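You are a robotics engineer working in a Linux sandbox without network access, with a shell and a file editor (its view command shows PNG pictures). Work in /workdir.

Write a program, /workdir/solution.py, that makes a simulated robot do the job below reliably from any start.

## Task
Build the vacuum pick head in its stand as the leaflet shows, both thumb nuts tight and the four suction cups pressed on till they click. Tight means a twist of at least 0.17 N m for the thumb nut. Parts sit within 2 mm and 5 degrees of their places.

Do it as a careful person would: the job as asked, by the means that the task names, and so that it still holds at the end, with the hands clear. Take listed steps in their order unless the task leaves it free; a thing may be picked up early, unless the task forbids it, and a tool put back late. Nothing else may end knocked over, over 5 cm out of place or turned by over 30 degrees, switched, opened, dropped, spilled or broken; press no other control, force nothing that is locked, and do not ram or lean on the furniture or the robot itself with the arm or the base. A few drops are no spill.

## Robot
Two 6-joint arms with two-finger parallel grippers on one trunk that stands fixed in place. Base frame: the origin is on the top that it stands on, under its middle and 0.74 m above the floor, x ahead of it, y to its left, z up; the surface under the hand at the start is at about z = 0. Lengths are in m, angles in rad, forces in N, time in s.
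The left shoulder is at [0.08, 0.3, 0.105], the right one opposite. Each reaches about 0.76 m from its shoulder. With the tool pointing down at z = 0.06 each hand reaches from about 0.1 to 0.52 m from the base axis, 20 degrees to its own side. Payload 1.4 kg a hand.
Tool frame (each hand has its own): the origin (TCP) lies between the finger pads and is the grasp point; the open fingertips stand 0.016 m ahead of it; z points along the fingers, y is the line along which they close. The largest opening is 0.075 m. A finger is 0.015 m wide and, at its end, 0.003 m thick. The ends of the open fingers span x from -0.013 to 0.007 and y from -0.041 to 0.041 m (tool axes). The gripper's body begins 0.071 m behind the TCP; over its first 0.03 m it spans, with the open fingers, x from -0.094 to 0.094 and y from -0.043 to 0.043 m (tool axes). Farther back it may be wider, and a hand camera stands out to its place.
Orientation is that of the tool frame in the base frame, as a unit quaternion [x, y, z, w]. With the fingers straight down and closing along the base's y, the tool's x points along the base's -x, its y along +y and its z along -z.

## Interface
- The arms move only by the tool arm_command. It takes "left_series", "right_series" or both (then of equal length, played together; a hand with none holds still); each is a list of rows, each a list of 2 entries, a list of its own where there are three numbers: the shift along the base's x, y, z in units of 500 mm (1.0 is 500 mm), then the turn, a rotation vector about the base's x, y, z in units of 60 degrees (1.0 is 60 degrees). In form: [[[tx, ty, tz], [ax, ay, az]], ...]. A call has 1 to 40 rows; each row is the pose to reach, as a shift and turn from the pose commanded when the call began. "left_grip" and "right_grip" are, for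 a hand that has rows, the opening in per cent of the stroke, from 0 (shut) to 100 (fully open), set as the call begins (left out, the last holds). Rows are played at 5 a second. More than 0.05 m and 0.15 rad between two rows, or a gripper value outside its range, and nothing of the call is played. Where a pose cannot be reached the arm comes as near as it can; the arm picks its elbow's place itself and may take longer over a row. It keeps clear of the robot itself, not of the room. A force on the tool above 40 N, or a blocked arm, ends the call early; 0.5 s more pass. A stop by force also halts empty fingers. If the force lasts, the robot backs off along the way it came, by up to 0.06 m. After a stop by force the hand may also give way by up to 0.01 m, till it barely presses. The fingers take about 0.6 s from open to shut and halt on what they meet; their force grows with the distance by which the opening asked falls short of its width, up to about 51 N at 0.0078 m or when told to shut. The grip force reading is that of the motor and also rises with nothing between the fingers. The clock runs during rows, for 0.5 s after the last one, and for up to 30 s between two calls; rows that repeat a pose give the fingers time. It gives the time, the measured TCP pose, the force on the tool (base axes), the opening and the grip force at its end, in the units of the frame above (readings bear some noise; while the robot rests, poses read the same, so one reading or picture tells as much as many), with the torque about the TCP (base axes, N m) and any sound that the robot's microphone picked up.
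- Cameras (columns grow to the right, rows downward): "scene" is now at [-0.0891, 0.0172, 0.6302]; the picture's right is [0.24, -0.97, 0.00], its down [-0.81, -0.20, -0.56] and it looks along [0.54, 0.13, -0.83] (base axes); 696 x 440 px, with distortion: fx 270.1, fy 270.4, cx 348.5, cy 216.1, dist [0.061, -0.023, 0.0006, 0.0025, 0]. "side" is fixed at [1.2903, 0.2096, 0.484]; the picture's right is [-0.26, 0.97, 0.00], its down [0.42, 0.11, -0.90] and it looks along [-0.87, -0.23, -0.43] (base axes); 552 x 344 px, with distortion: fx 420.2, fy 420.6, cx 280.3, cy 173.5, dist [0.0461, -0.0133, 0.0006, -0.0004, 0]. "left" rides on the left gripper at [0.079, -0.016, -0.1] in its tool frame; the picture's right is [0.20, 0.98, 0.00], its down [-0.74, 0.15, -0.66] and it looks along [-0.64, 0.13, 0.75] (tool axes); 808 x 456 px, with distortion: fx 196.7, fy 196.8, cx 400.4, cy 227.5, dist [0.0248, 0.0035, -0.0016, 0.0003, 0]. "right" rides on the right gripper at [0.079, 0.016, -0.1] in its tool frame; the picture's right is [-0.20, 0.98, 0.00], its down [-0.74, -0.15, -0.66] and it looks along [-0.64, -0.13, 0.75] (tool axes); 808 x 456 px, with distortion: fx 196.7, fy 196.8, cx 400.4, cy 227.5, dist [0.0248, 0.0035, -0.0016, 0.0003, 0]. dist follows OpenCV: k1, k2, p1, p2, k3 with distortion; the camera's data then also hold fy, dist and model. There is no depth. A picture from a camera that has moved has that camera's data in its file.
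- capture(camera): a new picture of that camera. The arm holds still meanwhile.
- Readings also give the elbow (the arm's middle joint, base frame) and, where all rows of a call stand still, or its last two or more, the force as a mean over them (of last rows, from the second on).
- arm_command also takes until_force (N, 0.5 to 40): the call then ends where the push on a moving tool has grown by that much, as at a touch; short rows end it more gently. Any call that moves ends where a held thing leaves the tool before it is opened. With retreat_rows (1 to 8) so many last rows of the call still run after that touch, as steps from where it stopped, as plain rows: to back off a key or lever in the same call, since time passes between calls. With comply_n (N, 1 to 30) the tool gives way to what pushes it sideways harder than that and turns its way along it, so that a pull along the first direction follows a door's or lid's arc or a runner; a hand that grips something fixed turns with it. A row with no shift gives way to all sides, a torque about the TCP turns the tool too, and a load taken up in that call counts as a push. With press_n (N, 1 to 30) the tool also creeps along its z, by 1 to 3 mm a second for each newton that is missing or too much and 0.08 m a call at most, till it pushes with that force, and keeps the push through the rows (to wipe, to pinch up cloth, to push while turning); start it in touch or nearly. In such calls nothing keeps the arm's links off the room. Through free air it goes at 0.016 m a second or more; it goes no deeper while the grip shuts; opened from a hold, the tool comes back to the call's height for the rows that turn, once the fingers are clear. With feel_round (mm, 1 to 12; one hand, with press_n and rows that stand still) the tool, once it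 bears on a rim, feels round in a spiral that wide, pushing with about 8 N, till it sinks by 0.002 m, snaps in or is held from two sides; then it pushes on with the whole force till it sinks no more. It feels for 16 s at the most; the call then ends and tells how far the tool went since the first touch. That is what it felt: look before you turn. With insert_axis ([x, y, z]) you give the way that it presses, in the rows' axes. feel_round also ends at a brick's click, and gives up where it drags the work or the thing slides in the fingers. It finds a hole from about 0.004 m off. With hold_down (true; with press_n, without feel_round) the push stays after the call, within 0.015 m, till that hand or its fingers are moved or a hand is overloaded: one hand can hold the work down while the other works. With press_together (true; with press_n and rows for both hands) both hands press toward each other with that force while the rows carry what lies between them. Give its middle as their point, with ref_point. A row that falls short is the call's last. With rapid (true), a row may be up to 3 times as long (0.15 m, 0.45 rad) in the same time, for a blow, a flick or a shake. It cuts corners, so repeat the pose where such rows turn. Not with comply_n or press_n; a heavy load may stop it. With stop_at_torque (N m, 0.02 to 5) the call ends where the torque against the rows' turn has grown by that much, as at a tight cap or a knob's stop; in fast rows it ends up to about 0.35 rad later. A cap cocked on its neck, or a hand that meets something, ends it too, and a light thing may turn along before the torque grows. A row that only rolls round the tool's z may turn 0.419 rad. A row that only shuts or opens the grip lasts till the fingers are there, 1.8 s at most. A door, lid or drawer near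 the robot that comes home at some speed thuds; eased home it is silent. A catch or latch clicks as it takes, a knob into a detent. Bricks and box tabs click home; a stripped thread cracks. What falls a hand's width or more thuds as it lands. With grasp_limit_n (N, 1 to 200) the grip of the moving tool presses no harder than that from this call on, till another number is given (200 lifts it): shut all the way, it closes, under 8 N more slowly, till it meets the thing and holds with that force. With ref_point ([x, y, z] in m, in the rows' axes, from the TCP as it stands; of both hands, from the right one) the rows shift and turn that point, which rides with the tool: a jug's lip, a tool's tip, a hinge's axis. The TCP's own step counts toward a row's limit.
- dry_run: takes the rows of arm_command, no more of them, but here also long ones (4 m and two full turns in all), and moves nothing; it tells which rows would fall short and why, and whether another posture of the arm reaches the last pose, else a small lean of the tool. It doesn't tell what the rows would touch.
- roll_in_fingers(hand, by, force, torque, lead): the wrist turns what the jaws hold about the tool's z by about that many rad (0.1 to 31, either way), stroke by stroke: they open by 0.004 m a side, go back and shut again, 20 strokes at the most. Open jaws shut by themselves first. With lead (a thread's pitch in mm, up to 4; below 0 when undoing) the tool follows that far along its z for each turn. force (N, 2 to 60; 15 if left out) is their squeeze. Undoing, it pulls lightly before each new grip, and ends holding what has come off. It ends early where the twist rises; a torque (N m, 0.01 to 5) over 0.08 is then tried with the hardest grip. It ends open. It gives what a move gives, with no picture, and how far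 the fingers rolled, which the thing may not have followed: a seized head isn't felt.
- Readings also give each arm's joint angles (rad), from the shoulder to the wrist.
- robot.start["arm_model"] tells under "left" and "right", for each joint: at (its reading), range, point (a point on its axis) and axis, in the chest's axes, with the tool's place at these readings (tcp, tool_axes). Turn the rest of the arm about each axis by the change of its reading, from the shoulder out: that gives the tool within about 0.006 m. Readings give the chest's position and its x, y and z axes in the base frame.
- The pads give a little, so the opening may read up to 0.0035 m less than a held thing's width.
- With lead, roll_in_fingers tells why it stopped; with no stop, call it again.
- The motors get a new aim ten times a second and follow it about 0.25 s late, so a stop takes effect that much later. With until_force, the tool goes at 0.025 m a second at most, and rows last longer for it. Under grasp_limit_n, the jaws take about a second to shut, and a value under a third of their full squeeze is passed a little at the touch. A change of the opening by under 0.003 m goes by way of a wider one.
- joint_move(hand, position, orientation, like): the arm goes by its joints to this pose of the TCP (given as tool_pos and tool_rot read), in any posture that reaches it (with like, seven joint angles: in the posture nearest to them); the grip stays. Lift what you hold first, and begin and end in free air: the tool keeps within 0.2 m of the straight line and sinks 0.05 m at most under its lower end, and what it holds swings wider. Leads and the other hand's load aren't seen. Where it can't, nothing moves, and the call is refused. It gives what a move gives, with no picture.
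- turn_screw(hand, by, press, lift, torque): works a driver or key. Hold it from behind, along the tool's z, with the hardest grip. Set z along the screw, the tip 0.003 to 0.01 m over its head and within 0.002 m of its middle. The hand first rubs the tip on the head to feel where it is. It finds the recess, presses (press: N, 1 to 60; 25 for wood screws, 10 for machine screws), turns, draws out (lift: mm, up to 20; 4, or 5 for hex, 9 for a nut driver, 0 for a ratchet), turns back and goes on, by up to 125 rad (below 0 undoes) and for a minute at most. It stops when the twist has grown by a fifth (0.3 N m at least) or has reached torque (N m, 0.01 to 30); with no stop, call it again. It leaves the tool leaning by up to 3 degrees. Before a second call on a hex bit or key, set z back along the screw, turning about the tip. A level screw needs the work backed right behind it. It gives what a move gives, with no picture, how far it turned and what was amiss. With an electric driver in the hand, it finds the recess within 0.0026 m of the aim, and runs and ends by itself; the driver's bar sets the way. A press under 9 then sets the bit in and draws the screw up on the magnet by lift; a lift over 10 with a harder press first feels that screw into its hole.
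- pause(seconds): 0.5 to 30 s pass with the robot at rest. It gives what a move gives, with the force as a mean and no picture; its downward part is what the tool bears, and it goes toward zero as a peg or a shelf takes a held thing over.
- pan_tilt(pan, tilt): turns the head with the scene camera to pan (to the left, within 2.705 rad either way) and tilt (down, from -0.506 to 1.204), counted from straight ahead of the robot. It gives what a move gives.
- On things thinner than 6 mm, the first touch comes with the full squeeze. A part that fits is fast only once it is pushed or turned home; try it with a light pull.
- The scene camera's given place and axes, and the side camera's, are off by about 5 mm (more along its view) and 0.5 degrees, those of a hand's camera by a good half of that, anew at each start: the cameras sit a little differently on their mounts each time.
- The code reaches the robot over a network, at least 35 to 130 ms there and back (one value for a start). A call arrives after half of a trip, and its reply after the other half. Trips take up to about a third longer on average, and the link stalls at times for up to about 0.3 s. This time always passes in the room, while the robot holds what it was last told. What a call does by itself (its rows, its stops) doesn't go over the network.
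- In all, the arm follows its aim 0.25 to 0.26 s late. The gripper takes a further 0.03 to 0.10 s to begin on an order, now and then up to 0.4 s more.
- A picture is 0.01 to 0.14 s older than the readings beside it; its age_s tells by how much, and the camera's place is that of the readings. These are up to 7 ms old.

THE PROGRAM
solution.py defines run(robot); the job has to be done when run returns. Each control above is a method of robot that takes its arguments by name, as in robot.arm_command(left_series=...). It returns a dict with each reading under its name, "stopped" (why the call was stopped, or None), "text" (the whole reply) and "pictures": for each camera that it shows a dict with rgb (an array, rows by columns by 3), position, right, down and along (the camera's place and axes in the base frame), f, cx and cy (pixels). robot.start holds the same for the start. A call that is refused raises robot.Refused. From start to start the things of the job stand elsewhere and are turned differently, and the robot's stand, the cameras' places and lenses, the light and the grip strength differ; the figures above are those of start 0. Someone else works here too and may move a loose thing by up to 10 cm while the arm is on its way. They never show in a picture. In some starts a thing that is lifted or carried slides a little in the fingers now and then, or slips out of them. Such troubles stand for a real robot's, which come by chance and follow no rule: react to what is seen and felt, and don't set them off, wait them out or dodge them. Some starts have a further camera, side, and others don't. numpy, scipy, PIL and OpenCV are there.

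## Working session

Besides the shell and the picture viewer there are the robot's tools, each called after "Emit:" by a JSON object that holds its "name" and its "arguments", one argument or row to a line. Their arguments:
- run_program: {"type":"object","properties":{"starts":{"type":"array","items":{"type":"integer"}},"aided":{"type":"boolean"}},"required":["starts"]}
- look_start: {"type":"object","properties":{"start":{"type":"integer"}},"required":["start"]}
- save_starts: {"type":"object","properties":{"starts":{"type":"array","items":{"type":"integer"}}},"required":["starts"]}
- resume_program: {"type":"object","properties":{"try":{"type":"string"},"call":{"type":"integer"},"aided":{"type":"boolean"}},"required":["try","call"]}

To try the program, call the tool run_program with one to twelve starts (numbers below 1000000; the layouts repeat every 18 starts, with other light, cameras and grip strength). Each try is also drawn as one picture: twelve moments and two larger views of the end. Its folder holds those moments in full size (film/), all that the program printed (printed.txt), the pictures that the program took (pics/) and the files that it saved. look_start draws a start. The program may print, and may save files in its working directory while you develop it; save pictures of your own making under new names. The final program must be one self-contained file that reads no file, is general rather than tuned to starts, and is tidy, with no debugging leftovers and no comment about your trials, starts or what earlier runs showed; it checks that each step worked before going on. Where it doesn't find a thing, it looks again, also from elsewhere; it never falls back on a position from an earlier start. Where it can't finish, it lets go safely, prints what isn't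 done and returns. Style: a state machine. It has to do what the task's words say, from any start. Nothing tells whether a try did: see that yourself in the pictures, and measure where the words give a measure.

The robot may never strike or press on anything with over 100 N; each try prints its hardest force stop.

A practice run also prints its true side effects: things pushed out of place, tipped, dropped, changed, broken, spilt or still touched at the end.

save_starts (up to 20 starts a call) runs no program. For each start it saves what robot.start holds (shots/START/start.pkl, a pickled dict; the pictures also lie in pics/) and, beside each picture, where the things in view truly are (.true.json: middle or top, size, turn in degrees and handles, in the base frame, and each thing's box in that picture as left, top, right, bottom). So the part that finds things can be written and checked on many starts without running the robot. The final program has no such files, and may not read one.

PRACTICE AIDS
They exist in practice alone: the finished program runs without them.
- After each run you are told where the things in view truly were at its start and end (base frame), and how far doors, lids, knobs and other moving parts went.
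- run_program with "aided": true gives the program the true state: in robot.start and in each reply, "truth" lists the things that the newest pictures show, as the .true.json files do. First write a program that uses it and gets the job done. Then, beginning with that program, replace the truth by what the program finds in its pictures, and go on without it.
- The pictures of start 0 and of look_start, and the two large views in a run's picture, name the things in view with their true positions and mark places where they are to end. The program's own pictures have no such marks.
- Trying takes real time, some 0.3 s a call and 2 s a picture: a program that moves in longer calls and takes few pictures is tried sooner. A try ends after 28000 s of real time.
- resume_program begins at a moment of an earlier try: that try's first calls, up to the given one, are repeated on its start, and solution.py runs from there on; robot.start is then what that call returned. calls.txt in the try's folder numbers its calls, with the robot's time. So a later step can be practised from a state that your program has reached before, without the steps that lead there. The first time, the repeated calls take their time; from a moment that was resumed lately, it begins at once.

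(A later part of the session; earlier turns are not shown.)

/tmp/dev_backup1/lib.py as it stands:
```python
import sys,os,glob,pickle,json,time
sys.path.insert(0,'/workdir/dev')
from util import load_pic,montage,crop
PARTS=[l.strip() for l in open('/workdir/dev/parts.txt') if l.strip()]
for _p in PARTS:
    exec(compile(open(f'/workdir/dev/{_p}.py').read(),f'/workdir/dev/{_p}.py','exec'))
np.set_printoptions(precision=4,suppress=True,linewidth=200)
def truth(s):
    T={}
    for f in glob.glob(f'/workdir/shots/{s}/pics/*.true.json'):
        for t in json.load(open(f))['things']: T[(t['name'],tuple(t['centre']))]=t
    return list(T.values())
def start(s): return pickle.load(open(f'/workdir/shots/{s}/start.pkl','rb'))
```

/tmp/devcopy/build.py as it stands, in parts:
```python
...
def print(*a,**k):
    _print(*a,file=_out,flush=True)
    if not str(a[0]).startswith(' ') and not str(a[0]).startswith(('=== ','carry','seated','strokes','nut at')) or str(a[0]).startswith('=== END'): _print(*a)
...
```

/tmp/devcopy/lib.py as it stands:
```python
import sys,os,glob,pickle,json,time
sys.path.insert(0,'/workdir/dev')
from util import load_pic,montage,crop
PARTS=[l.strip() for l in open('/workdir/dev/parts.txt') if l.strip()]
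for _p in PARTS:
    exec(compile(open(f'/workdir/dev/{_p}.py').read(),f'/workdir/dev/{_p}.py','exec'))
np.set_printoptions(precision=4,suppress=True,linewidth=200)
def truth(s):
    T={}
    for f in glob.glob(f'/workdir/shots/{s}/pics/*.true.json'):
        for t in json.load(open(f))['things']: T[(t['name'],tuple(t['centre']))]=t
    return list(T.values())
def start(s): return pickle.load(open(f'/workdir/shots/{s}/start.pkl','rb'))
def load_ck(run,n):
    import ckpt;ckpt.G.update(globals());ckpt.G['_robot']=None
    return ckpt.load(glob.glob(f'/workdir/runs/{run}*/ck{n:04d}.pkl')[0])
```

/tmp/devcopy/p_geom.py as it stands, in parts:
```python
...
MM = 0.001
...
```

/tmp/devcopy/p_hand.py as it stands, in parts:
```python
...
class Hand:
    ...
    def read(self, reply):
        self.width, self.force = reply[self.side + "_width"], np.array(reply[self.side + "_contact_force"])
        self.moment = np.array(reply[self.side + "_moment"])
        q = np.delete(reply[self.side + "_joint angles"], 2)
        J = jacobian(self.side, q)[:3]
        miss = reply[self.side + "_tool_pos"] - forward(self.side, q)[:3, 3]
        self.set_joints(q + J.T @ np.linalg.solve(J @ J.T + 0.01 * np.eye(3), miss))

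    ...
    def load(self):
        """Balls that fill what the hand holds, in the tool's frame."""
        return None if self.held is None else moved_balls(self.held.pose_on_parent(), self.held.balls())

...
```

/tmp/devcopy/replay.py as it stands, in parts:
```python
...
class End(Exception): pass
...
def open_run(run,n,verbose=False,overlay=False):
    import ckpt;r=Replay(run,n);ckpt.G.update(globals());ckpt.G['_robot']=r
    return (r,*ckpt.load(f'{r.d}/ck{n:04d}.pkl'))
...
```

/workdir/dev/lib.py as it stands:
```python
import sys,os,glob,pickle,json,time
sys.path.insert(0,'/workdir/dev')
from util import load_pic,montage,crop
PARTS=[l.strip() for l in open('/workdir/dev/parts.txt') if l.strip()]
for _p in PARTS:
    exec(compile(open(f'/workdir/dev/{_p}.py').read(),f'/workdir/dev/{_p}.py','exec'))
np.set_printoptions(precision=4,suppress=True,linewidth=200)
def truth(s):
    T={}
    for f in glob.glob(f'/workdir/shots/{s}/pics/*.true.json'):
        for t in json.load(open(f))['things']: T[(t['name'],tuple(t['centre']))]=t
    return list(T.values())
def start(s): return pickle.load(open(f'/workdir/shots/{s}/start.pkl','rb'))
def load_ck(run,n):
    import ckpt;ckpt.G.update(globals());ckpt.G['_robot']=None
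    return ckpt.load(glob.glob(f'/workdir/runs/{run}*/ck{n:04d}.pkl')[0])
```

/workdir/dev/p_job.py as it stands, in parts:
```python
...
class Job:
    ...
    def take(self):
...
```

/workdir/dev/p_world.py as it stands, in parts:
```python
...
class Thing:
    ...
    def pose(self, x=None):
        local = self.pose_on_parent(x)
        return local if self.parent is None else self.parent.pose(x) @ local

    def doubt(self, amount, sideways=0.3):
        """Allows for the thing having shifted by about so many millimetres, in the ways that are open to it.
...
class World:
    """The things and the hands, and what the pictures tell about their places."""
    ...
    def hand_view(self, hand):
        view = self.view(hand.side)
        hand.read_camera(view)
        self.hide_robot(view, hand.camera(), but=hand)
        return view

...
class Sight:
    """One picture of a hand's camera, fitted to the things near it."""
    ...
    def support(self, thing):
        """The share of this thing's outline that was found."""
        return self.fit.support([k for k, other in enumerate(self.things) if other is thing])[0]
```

View /tmp/a.png

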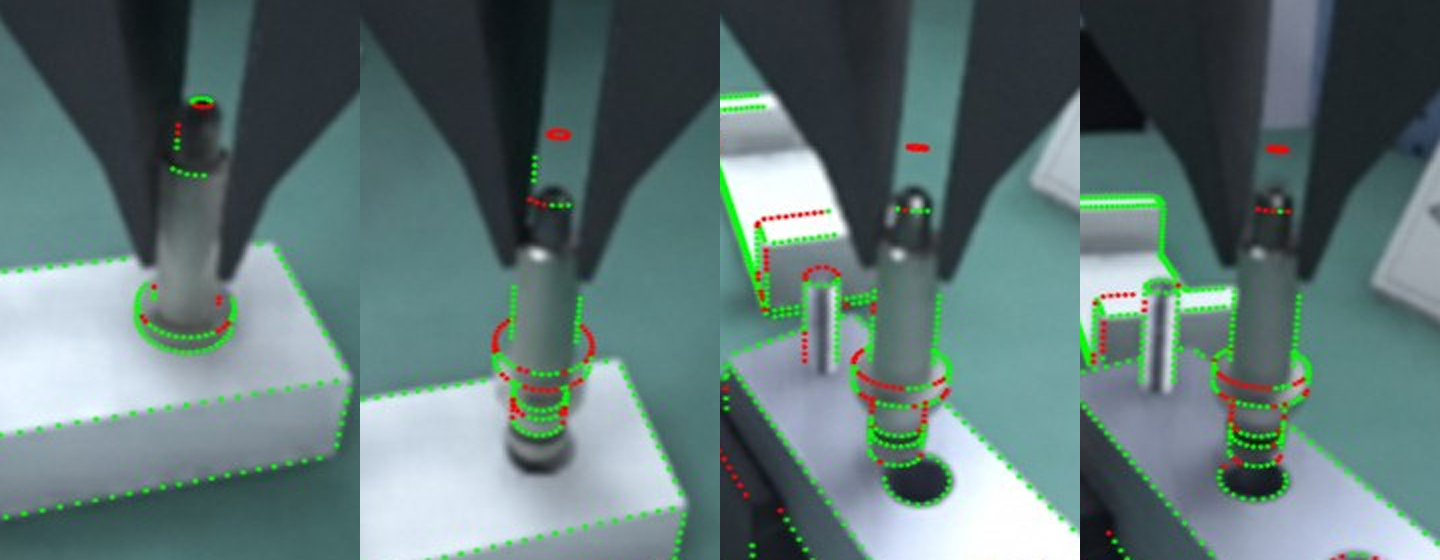

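```bash
cd /workdir/dev; cat > t_slides.py <<'EOF'
import re,glob,sys
for f in sorted(glob.glob(f'/workdir/runs/{sys.argv[1]}*/trace.txt')):
    out=[];seen=False;n=0;state=''
    for l in open(f):
        if l.startswith('=== '): state=l.split()[1]
        if l.startswith('=== take'): seen=False;n+=1
        m=re.search(r'held (\w+) s([\d.]+) .* x\[([^]]*)\](.*err\[([^]]*)\])?',l)
        if m and not seen:
            x=[float(a) for a in m.group(3).split()];e=[float(a) for a in m.group(5).split()] if m.group(5) else [0,0,0]
            if abs(x[2]-e[2])>3.5: seen=True;out.append(f'{m.group(1)}@{state}:{x[2]:.0f}/{e[2]:.0f}')
        if l.startswith('=== miss'): out.append('MISS')
    if n: print(f.split('/')[-2],n,' '.join(out))
EOF
python3 t_slides.py 0; cat replay.py; cat /tmp/o0 /tmp/o1
```

```text
019_start0 1 bar@take:-13/-0
019_start1 1 
019_start11 1 bar@take:-9/10
019_start17 1 bar@take:-9/1
019_start3 9 
019_start9 7 
024_start11 8 
024_start13 1 bar@bring:-4/4
024_start15 13 plate@bring:-4/1
024_start16 1 
024_start2 1 
024_start3 1 
024_start6 2 
024_start7 1 
024_start9 2 
025_start180 10 
025_start181 12 
025_start182 12 bar@bring:-7/2
025_start183 12 stem@take:-6/11
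025_start186 1 bar@bring:-6/2
025_start187 6 
025_start189 7 stem@take:-5/1
025_start191 12 stem@take:-10/0 plate@bring:-3/2
025_start193 12 
025_start194 6 
# replays logged replies and pictures from a checkpoint:  replay.py RUN_startN CALL [states]
exec(open('/workdir/dev/lib.py').read())
import resource
class End(Exception): pass
class Replay:
    Refused=KeyError
    def __init__(s,run,n):
        s.d=glob.glob(f'/workdir/runs/{run}*')[0];s.L=pickle.load(open(s.d+'/log.pkl','rb'));s.n=n;s.truth=None;s.t=0
        s.pics=[f for f in sorted(glob.glob(s.d+'/pics/*.png')) if not os.path.basename(f).startswith('000')]
        s.first=s.L[0][0];s.pic={l[0]:f for l,f in zip([l for l in s.L if l[1]=='capture'],s.pics)}
    def __getattr__(s,name):
        def f(**k):
            s.n+=1
            if s.n-s.first>=len(s.L) or s.L[s.n-s.first][1]!=name: raise End(f'{s.n} {name}')
            rep=dict(s.L[s.n-s.first][3]);s.t=rep.get('time',s.t)
            if name=='capture': rep['pictures']={k['camera']:load_pic(s.pic[s.n])}
            return rep
        return f
def open_run(run,n,verbose=False,overlay=False):
    import ckpt;r=Replay(run,n);ckpt.G.update(globals());ckpt.G['_robot']=r
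    return (r,*ckpt.load(f'{r.d}/ck{n:04d}.pkl'))
def traced(overlay=True):
    g=globals();g['_RESUME']=g['_STOP']=g['_HOOK']=None;g['_OVERLAY']=overlay
    exec(open('/workdir/dev/dev_tail.py').read(),g)
if __name__=='__main__' and sys.argv[0].endswith('replay.py'):
    import cProfile,pstats
    r,job,state=open_run(sys.argv[1],int(sys.argv[2]));print('rss',resource.getrusage(0).ru_maxrss//1024)
    pr=cProfile.Profile();t=time.process_time();pr.enable()
    try:
        for _ in range(int(sys.argv[3])):
            print('==',state,r.n,round(time.process_time()-t,1),resource.getrusage(0).ru_maxrss//1024);state=job.step(state)
    except End as e: print('diverged',e)
    pr.disable();print('cpu',time.process_time()-t,'rss',resource.getrusage(0).ru_maxrss//1024)
    pstats.Stats(pr).sort_stats('tottime').print_stats(14)
[ 538 1013 1024]
2804 2804 2802 2796 [ 538 1013 1024]
2804 2804 2803 2779 
```

```bash
cd /workdir/dev; cat > t_slide2.py <<'EOF'
exec(open('/workdir/dev/replay.py').read().split("if __name__")[0])
import re
run=sys.argv[1];kind=sys.argv[2]
cks=[int(l.split('#')[1].split()[0]) for l in open(glob.glob(f'/workdir/runs/{run}*/trace.txt')[0]) if l.startswith('=== take')]
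_p=print
def look(self,hand,*things,doubt=4):
    view,belief=self.hand_view(hand),self.belief;t=things[0]
    if t.parent is not hand:
        s=Sight(self,hand,view);belief.x,belief.cov=s.fit.x,s.fit.cov;return True
    x,cov=belief.x,belief.cov;out=[]
    for d in (0,3,6,9,12,15,18,21,24):
        belief.x,belief.cov=x.copy(),cov.copy();belief.x[t.slot[:3]]-=d*MM*t.pose()[2,:3];t.doubt(1.2*(d>0))
        s=Sight(self,hand,view);k=[i for i,o in enumerate(s.things) if o is t];a,n=s.fit.support(k)
        out.append(f'{s.fit.x[t.slot[2]]*1e3:5.1f}:{a:.2f}/{n:.0f}')
    _p(run[-3:],' '.join(out),flush=True);raise End()
World.look=look
for n in cks:
    r,job,state=open_run(run,n)
    if job.part.kind!=kind or state!='take': continue
    try: job.take()
    except End: pass
EOF
for s in 183 189 191 180 193; do OMP_NUM_THREADS=1 python3 t_slide2.py 025_start$s stem; done; cat /tmp/o0 /tmp/o1
```

```text
183  -1.9:0.34/36  -3.4:0.49/52  -7.7:0.53/57 -10.5:0.49/53 -15.1:0.77/89 -15.6:0.79/90 -17.1:0.70/84 -19.5:0.54/65 -23.2:0.66/71
183  -0.8:0.72/69  -2.1:0.71/70  -3.7:0.65/62  -8.3:0.58/58 -12.6:0.54/53 -15.4:0.34/38 -16.6:0.35/40 -20.1:0.35/37 -26.8:0.35/31
183  -0.0:0.73/66  -0.9:0.61/59  -1.5:0.62/59 -10.0:0.56/54 -11.7:0.58/55 -14.8:0.38/41 -23.5:0.38/33 -24.8:0.40/35 -26.1:0.40/35
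183  -0.1:0.76/76  -0.4:0.78/77  -3.3:0.64/66  -9.5:0.58/61 -12.1:0.53/55 -12.3:0.49/53 -15.8:0.36/41 -23.8:0.28/28 -27.5:0.37/37
189  -1.4:0.55/59  -5.4:0.78/87  -5.7:0.80/89  -6.0:0.83/92 -14.5:0.52/61 -16.0:0.61/70 -17.5:0.57/69 -18.5:0.50/64 -22.6:0.48/60
189   0.9:0.76/81  -0.4:0.77/83  -7.9:0.45/52  -9.9:0.57/65 -11.9:0.44/52 -13.7:0.37/45 -13.9:0.35/43 -20.9:0.42/53 -24.3:0.37/43
189   1.1:0.83/83   0.9:0.82/82  -5.8:0.55/59 -10.6:0.72/73 -10.8:0.65/68 -13.5:0.56/59 -14.8:0.56/58 -19.7:0.34/41 -26.1:0.36/38
189  -0.3:0.80/78  -0.9:0.85/83  -9.0:0.58/60  -9.6:0.60/63 -10.4:0.60/63 -14.1:0.41/49 -18.8:0.35/42 -22.4:0.36/40 -24.6:0.35/36
191   1.7:0.50/54  -4.8:0.46/53 -10.0:0.87/105 -10.2:0.87/105 -10.4:0.85/103 -15.4:0.58/73 -12.8:0.65/82 -22.2:0.53/61 -22.6:0.49/65
191   0.6:0.81/87   0.5:0.83/89  -4.4:0.40/46 -10.1:0.41/51 -10.6:0.42/52 -15.3:0.38/49 -15.8:0.37/48 -23.1:0.41/53 -25.2:0.40/47
191   0.1:0.84/91   0.1:0.83/90  -0.3:0.86/93  -9.2:0.49/58 -10.7:0.41/50 -14.2:0.38/48 -14.9:0.38/48 -20.9:0.38/51 -23.5:0.35/43
191  -0.4:0.85/87  -1.0:0.85/87  -1.4:0.85/87  -8.8:0.64/68 -11.0:0.63/66 -12.9:0.58/61 -13.4:0.68/69 -24.6:0.33/40 -28.1:0.42/45
180  -0.0:0.73/76  -0.0:0.72/74  -6.1:0.36/43  -9.3:0.36/43 -10.5:0.42/56 -10.5:0.43/56 -16.8:0.40/56 -20.9:0.33/42 -24.2:0.33/40
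180   3.6:0.56/51   3.6:0.56/51  -4.4:0.47/52  -5.8:0.52/57 -15.1:0.48/64 -15.2:0.50/66 -15.3:0.50/67 -15.4:0.49/64 -28.3:0.52/63
180   0.5:0.24/26  -3.2:0.20/22  -9.6:0.29/38  -9.9:0.26/34 -10.6:0.25/32 -11.8:0.28/36 -22.2:0.18/22 -17.8:0.17/22 -22.7:0.22/25
180   1.2:0.30/28   1.0:0.33/30  -5.2:0.27/29  -7.0:0.36/41  -7.8:0.38/43 -16.9:0.33/41 -18.6:0.35/45 -17.8:0.36/44 -20.7:0.33/39
193   0.2:0.71/72  -1.5:0.46/48  -5.4:0.53/57  -9.0:0.49/54 -11.4:0.40/47 -12.0:0.36/41 -15.8:0.29/34 -21.6:0.37/47 -22.6:0.39/48
193  -0.4:0.80/78  -0.9:0.80/78  -8.1:0.53/57 -10.8:0.41/45 -11.8:0.43/47 -12.7:0.43/47 -18.3:0.33/40 -20.9:0.30/37 -26.9:0.34/36
193  -0.3:0.72/70  -0.8:0.71/68  -8.9:0.67/67 -10.2:0.64/63 -11.0:0.61/59 -13.1:0.65/61 -15.0:0.45/44 -24.9:0.32/34 -27.4:0.38/38
193  -0.2:0.73/69  -0.8:0.60/61  -6.7:0.55/56  -9.9:0.57/54 -11.2:0.56/54 -13.0:0.56/52 -14.8:0.40/38 -15.9:0.41/39 -27.9:0.36/35
[ 538 1013 1024]
2804 2804 2802 2796 2779 [ 538 1013 1024]
2804 2804 2803 2779 2776 2773 2772 2761 
```

```bash
cd /workdir/dev; cat > /tmp/t.py <<'EOF'
import pickle,glob
for s in (183,189,191,193,182):
    d=f'/workdir/runs/025_start{s}';L={l[0]:l for l in pickle.load(open(d+'/log.pkl','rb'))}
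    cks=[int(l.split('#')[1].split()[0]) for l in open(d+'/trace.txt') if l.startswith('=== take')]
    o=[]
    for n in cks[:4]:
        side=[k for k in L[n+1][2] if 'series' in k][0].split('_')[0]
        o.append(' '.join(f"{L[m][3][side+'_finger_force']:.0f}/{L[m][3][side+'_width']*1e3:.1f}" for m in (n+1,n+3))+f" t{L[n+3][3]['time']:.0f}")
    print(s,' | '.join(o))
EOF
python3 /tmp/t.py; grep "held bar" ../runs/025_start182/trace.txt | cut -c1-170 | head -4;  grep "held plate" ../runs/025_start191/trace.txt | cut -c1-170 | head -4; for r in 019_start0 019_start11 019_start17; do grep "held bar" ../runs/$r/trace.txt | cut -c1-170 | head -1; done
```

```text
183 52/35.7 52/35.7 t55 | 26/10.6 28/10.7 t100 | 27/11.0 27/11.0 t290 | 26/11.0 27/11.0 t340
189 50/35.7 50/35.7 t59 | 25/11.0 29/10.7 t126 | 26/11.0 30/10.9 t170 | 25/11.1 26/11.1 t213
191 56/41.6 55/41.6 t80 | 27/10.9 27/10.8 t128 | 26/10.8 27/10.8 t170 | 28/10.6 28/10.6 t212
193 59/35.7 60/35.7 t59 | 26/10.7 26/10.7 t129 | 30/10.6 30/10.6 t172 | 30/10.9 30/10.9 t218
182 50/35.7 50/35.7 t59 | 26/10.8 26/10.8 t108 | 30/11.0 30/11.0 t155 | 26/10.7 30/10.6 t201
      held bar s0.88 at[681.4 441.4 66.1] up[0.9 0.3] yaw27.7 x[0.0 0.1 -0.4 -0.4 3.8 -2.4] true[687 441 77] yaw-152.0 tilt1 err[-5.4 0.4 0.1]
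      held bar s0.81 at[385.5 283.8 84.3] up[-0.1 -0.1] yaw22.1 x[-0.4 0.1 -6.8 -0.8 6.6 -3.8] true[390 281 93] yaw-158.0 tilt0 err[-4.5 2.8 2.3]
      held bar s0.77 at[393.0 265.0 70.1] up[1.4 0.4] yaw44.4 x[-0.6 0.0 -7.1 -2.1 10.6 -3.3] true[398 264 79] yaw-135.0 tilt1 err[-4.8 1.1 2.1]
      held bar s0.77 at[391.9 265.8 59.8] up[0.5 0.1] yaw45.0 x[-0.6 0.0 -7.1 -2.2 10.5 -3.0] true[397 266 69] yaw-135.0 tilt0 err[-5.0 -0.1 1.8]
      held plate s0.80 at[678.0 195.5 38.9] up[0.4 0.2] yaw147.7 x[0.1 0.1 0.2 1.6 1.5 -2.9] true[685 200 43] yaw148.0 tilt0 err[-7.0 -4.5 -0.1]
      held plate s0.82 at[467.3 118.8 141.9] up[0.2 0.0] yaw156.9 x[0.1 0.1 0.0 0.9 -0.1 -3.6] true[474 124 145] yaw157.0 tilt0 err[-6.7 -5.2 0.9]
      held plate s0.61 at[459.3 97.8 122.1] up[5.9 2.8] yaw179.2 x[0.4 0.4 -2.6 51.1 -92.3 -2.1] true[466 103 124] yaw180.0 tilt6 err[-6.3 -5.0 2.1]
      held plate s0.63 at[462.5 100.2 117.2] up[0.5 -0.0] yaw179.6 x[0.4 0.4 -2.6 53.2 -92.5 -1.3] true[469 106 120] yaw180.0 tilt3 err[-6.5 -5.8 1.2]
      held bar s0.97 at[750.4 21.1 51.8] up[9.9 -0.7] yaw0.7 x[-5.9 -0.2 -12.7 -8.7 169.3 -3.5] true[756 25 63] yaw-179.0 tilt10 err[-3.7 -4.0 -0.4]
      held bar s0.87 at[722.7 21.4 63.3] up[4.0 -3.9] yaw143.0 x[3.4 -0.1 -8.9 -22.5 -94.3 -3.1] true[722 26 64] yaw143.0 tilt11 err[1.5 -5.4 10.3]
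      held bar s0.90 at[724.2 383.0 48.9] up[3.1 1.7] yaw69.8 x[-1.2 0.7 -9.1 12.7 22.6 1.1] true[734 373 59] yaw-110.0 tilt3 err[-9.2 10.3 0.9]
```

```bash
cd /workdir/dev; wc -l p_*.py; cat parts.txt; ps aux | grep python | head; tail -5 /tmp/o0 /tmp/o1; ls -la /tmp/fit*.pkl
```

```text
   123 p_arm.py
   126 p_fit.py
    94 p_geom.py
   211 p_grasp.py
   251 p_hand.py
   576 p_job.py
   116 p_plan.py
   115 p_shape.py
   133 p_survey.py
   121 p_things.py
    88 p_view.py
   205 p_world.py
  2159 total
p_geom
p_shape
p_view
p_fit
p_things
p_arm
p_survey
p_world
p_hand
p_plan
p_grasp
p_job
agent    23126  0.0  0.0   4320  2664 ?        S    04:52   0:00 grep python
-rw-r--r-- 1 agent agent 21115 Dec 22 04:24 /tmp/fit7.pkl
-rw-r--r-- 1 agent agent 21203 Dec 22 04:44 /tmp/fit8_0.pkltail: option used in invalid context -- 5
```

```bash
cd /workdir/dev; cat p_geom.py p_arm.py
```

```text
from contextlib import suppress
from functools import lru_cache
from itertools import product

import cv2
import numpy as np
from scipy.spatial import ConvexHull
from scipy.spatial.transform import Rotation

MM = 0.001
DEG = np.pi / 180
UP = np.array([0.0, 0.0, 1.0])


# ---------------------------------------------------------------- poses

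def rot_x(a):
    c, s = np.cos(a), np.sin(a)
    return np.array([[1, 0, 0], [0, c, -s], [0, s, c]])


def rot_y(a):
    c, s = np.cos(a), np.sin(a)
    return np.array([[c, 0, s], [0, 1, 0], [-s, 0, c]])


def rot_z(a):
    c, s = np.cos(a), np.sin(a)
    return np.array([[c, -s, 0], [s, c, 0], [0, 0, 1]])


def rot_of(vector):
    return cv2.Rodrigues(np.array(vector, float))[0]


def vector_of(R):
    return Rotation.from_matrix(R).as_rotvec()


def pose(R=None, p=(0, 0, 0)):
    T = np.eye(4)
    if R is not None:
        T[:3, :3] = R
    T[:3, 3] = p
    return T


def flat_pose(x, y, yaw, z=0.0):
    return pose(rot_z(yaw), (x, y, z))


def small_pose(twist):
    """Pose of a shift (first three numbers) and a rotation vector (last three)."""
    return pose(rot_of(twist[3:]), twist[:3])


def inverse(T):
    return pose(T[:3, :3].T, -T[:3, :3].T @ T[:3, 3])


def apply(T, points):
    return np.asarray(points, float) @ T[:3, :3].T + T[:3, 3]


def shifted(T, shift):
    return pose(T[:3, :3], T[:3, 3] + shift)


def turned_about(T, point, angle):
    """The pose T, turned about the upright through a point."""
    return pose(rot_z(angle) @ T[:3, :3], point + rot_z(angle) @ (T[:3, 3] - point))


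def difference(A, B):
    """Shift and rotation vector, in the outer frame, that take pose B to pose A."""
    return np.r_[A[:3, 3] - B[:3, 3], vector_of(A[:3, :3] @ B[:3, :3].T)]


def yaw_of(T):
    return np.arctan2(T[1, 0], T[0, 0])


def tilt_of(T):
    return np.arccos(np.clip(T[2, 2], -1, 1))


def wrap(angle, period=2 * np.pi):
    return (angle + period / 2) % period - period / 2


def norm(v):
    return float(np.linalg.norm(v))



# ---------------------------------------------------------------- the arms' geometry

SIDE = {"left": -1, "right": 1}
LOW = np.array([-2.583, -1.536, 0.035, -1.536, 0.035, -2.059])
HIGH = np.array([3.019, 2.059, 3.054, 1.536, 3.107, 2.059])
UPPER_ARM, FOREARM, WRIST = 0.264, np.array([0.245, 0, 0.06]), 0.074
TCP_FROM_WRIST = np.array([0.044, 0, 0.1663])
FLANGE_AXES = np.array([[0, 0, 1.0], [0, 1, 0], [-1, 0, 0]])
STROKE = 0.075


def base_of(side):
    return np.array([0.06, -0.3 * SIDE[side], 0.0])


def chain(side, q):
    """Shoulder, elbow, wrist joint, wrist centre and the tool's pose at these joint angles."""
    s = SIDE[side]
    R = rot_z(s * q[0])
    shoulder = base_of(side) + R @ (0.02, 0, 0.105)
    R = R @ rot_y(q[1])
    elbow = shoulder + R[:, 2] * UPPER_ARM
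    R = R @ rot_y(q[2] - np.pi / 2)
    wrist = elbow + R @ FOREARM
    R = R @ rot_y(q[3])
    centre = wrist + R[:, 0] * WRIST
    R = R @ rot_z(-s * (q[4] - np.pi / 2)) @ rot_x(s * q[5]) @ FLANGE_AXES
    return shoulder, elbow, wrist, centre, pose(R, centre + R @ TCP_FROM_WRIST)


def forward(side, q):
    return chain(side, q)[-1]


def joints_for(side, T, margin=0.0):
    """Joint angles that give this tool pose and keep so far from their limits, or None."""
    s = SIDE[side]
    centre = T[:3, 3] - T[:3, :3] @ TCP_FROM_WRIST - base_of(side) - (0, 0, 0.105)
    yaw = np.arctan2(centre[1], centre[0])
    M = rot_z(-yaw) @ T[:3, :3] @ FLANGE_AXES.T
    dip = np.arctan2(-M[2, 0], M[0, 0])
    out, up = np.hypot(centre[0], centre[1]) - 0.02 - WRIST * np.cos(dip), centre[2] + WRIST * np.sin(dip)
    fore = norm(FOREARM)
    cosine = (out ** 2 + up ** 2 - UPPER_ARM ** 2 - fore ** 2) / (2 * UPPER_ARM * fore)
    if abs(cosine) > 0.999:
        return None
    bend = np.arccos(cosine)
    q1 = np.arctan2(out, up) - np.arctan2(fore * np.sin(bend), UPPER_ARM + fore * np.cos(bend))
    q2 = bend + np.arctan2(FOREARM[2], FOREARM[0])
    q = np.array([s * yaw, q1, q2, wrap(dip - q1 - q2 + np.pi / 2), np.pi / 2 - s * np.arcsin(np.clip(M[1, 0], -1, 1)),
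                  s * np.arctan2(-M[1, 2], M[1, 1])])
    return q if (q > LOW + margin).all() and (q < HIGH - margin).all() and bend > 3 * margin else None


def jacobian(side, q):
    T = forward(side, q)
    return np.column_stack([difference(forward(side, q + 1e-5 * e), T) * 1e5 for e in np.eye(6)])


def own_torques(side, q):
    """Roughly what the joints bear of the arm's own weight."""
    *joints, centre, T = chain(side, q)
    out = rot_z(SIDE[side] * q[0])[:, 0]
    masses = [(joints[1], 1.1), (joints[2], 0.95), (centre, 0.4), (apply(T, (-0.04, 0, -0.1)), 0.75)]
    return np.r_[0, [-9.81 * sum(m * (p - joint) @ out for p, m in masses[k:]) for k, joint in enumerate(joints)], 0, 0]


def tool_axes(yaw, pitch):
    """Fingers that close level and lean from straight down by the pitch, in the direction of the yaw."""
    return rot_z(yaw) @ rot_y(-pitch) @ np.diag([-1.0, 1, -1])


def heading_of(tool):
    return np.arctan2(-tool[0, 1], tool[1, 1])


def camera_mount(side):
    s = SIDE[side]
    u, _, vt = np.linalg.svd([[-0.2029 * s, -0.7386, -0.6429], [0.9792, -0.153 * s, -0.1333 * s], [0, -0.6566, 0.7542]])
    return pose(u @ vt, (0.0788, 0.0163 * s, -0.1002))


# Balls (x, y, z, radius in millimetres) that fill a finger, with y from its pad, and the rest of the gripper.
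FINGER_BALLS = MM * np.array([
    (5.5, 1, 14.5, 1.5), (-2, 1, 14.5, 1.5), (4.5, 2, 6, 2.5), (-2, 2, 6, 2), (-9, 2, 6, 2), (4, 3, -4, 3), (-7, 3, -4, 3),
    (-18, 3, -4, 3), (3.5, 4, -15, 4.5), (-11, 4, -15, 4.5), (-26, 4, -15, 4.5), (1, 7, -28, 8), (-17, 7, -28, 8),
    (-35, 5, -27, 7), (-46, 6, -40, 8), (-3, 11, -46, 13), (-26, 10, -46, 13), (-62, 8, -54, 11), (-84, 8, -59, 12)])
BODY_BALLS = MM * np.array(
    [(x, y, -76, 19) for x in (-80, -56, -31, -6) for y in (-30, 0, 30)] + [(-46, 0, z, 36) for z in (-112, -140, -168)]
    + [(-84, 0, -98, 17), (5, 3, -112, 9), (25, 7, -110, 9), (45, 10, -108, 9), (63, 13, -106, 9), (84, 17, -106, 16)])
FINGERTIP_BALLS = 22        # so many of the gripper's balls are those of the fingers' ends


def gripper_balls(side, width):
    fingers = FINGER_BALLS + (0, width / 2, 0, 0)
    return np.vstack([np.hstack([fingers, fingers * (1, -1, 1, 1)]).reshape(-1, 4), BODY_BALLS * (1, SIDE[side], 1, 1)])


def balls_along(a, b, radius, count):
    return np.c_[np.linspace(a, b, count), np.full(count, radius)]


def moved_balls(T, balls):
    return np.c_[apply(T, balls[:, :3]), balls[:, 3]]


def arm_balls(side, q, width):
    """Balls that fill the foot and upper arm, the forearm, and the gripper."""
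    shoulder, elbow, wrist, centre, T = chain(side, q)
    foot = balls_along(base_of(side) + 0.02 * UP, base_of(side) + 0.09 * UP, 0.045, 3)
    upper = np.vstack([foot, balls_along(shoulder, elbow, 0.04, 7)])
    fore = np.vstack([balls_along(elbow, wrist, 0.045, 7), balls_along(wrist, centre, 0.038, 3)])
    return upper, fore, moved_balls(T, gripper_balls(side, width))


MAST_BALLS = np.vstack([balls_along((0, 0, 0), (0, 0, 0.02), 0.05, 2), balls_along((0, 0, 0.03), (-0.16, 0, 0.55), 0.028, 16)])


def gap_between(balls, others):
    distance = np.linalg.norm(balls[:, None, :3] - others[None, :, :3], axis=2)
    return (distance - balls[:, 3:] - others[:, 3]).min()
```

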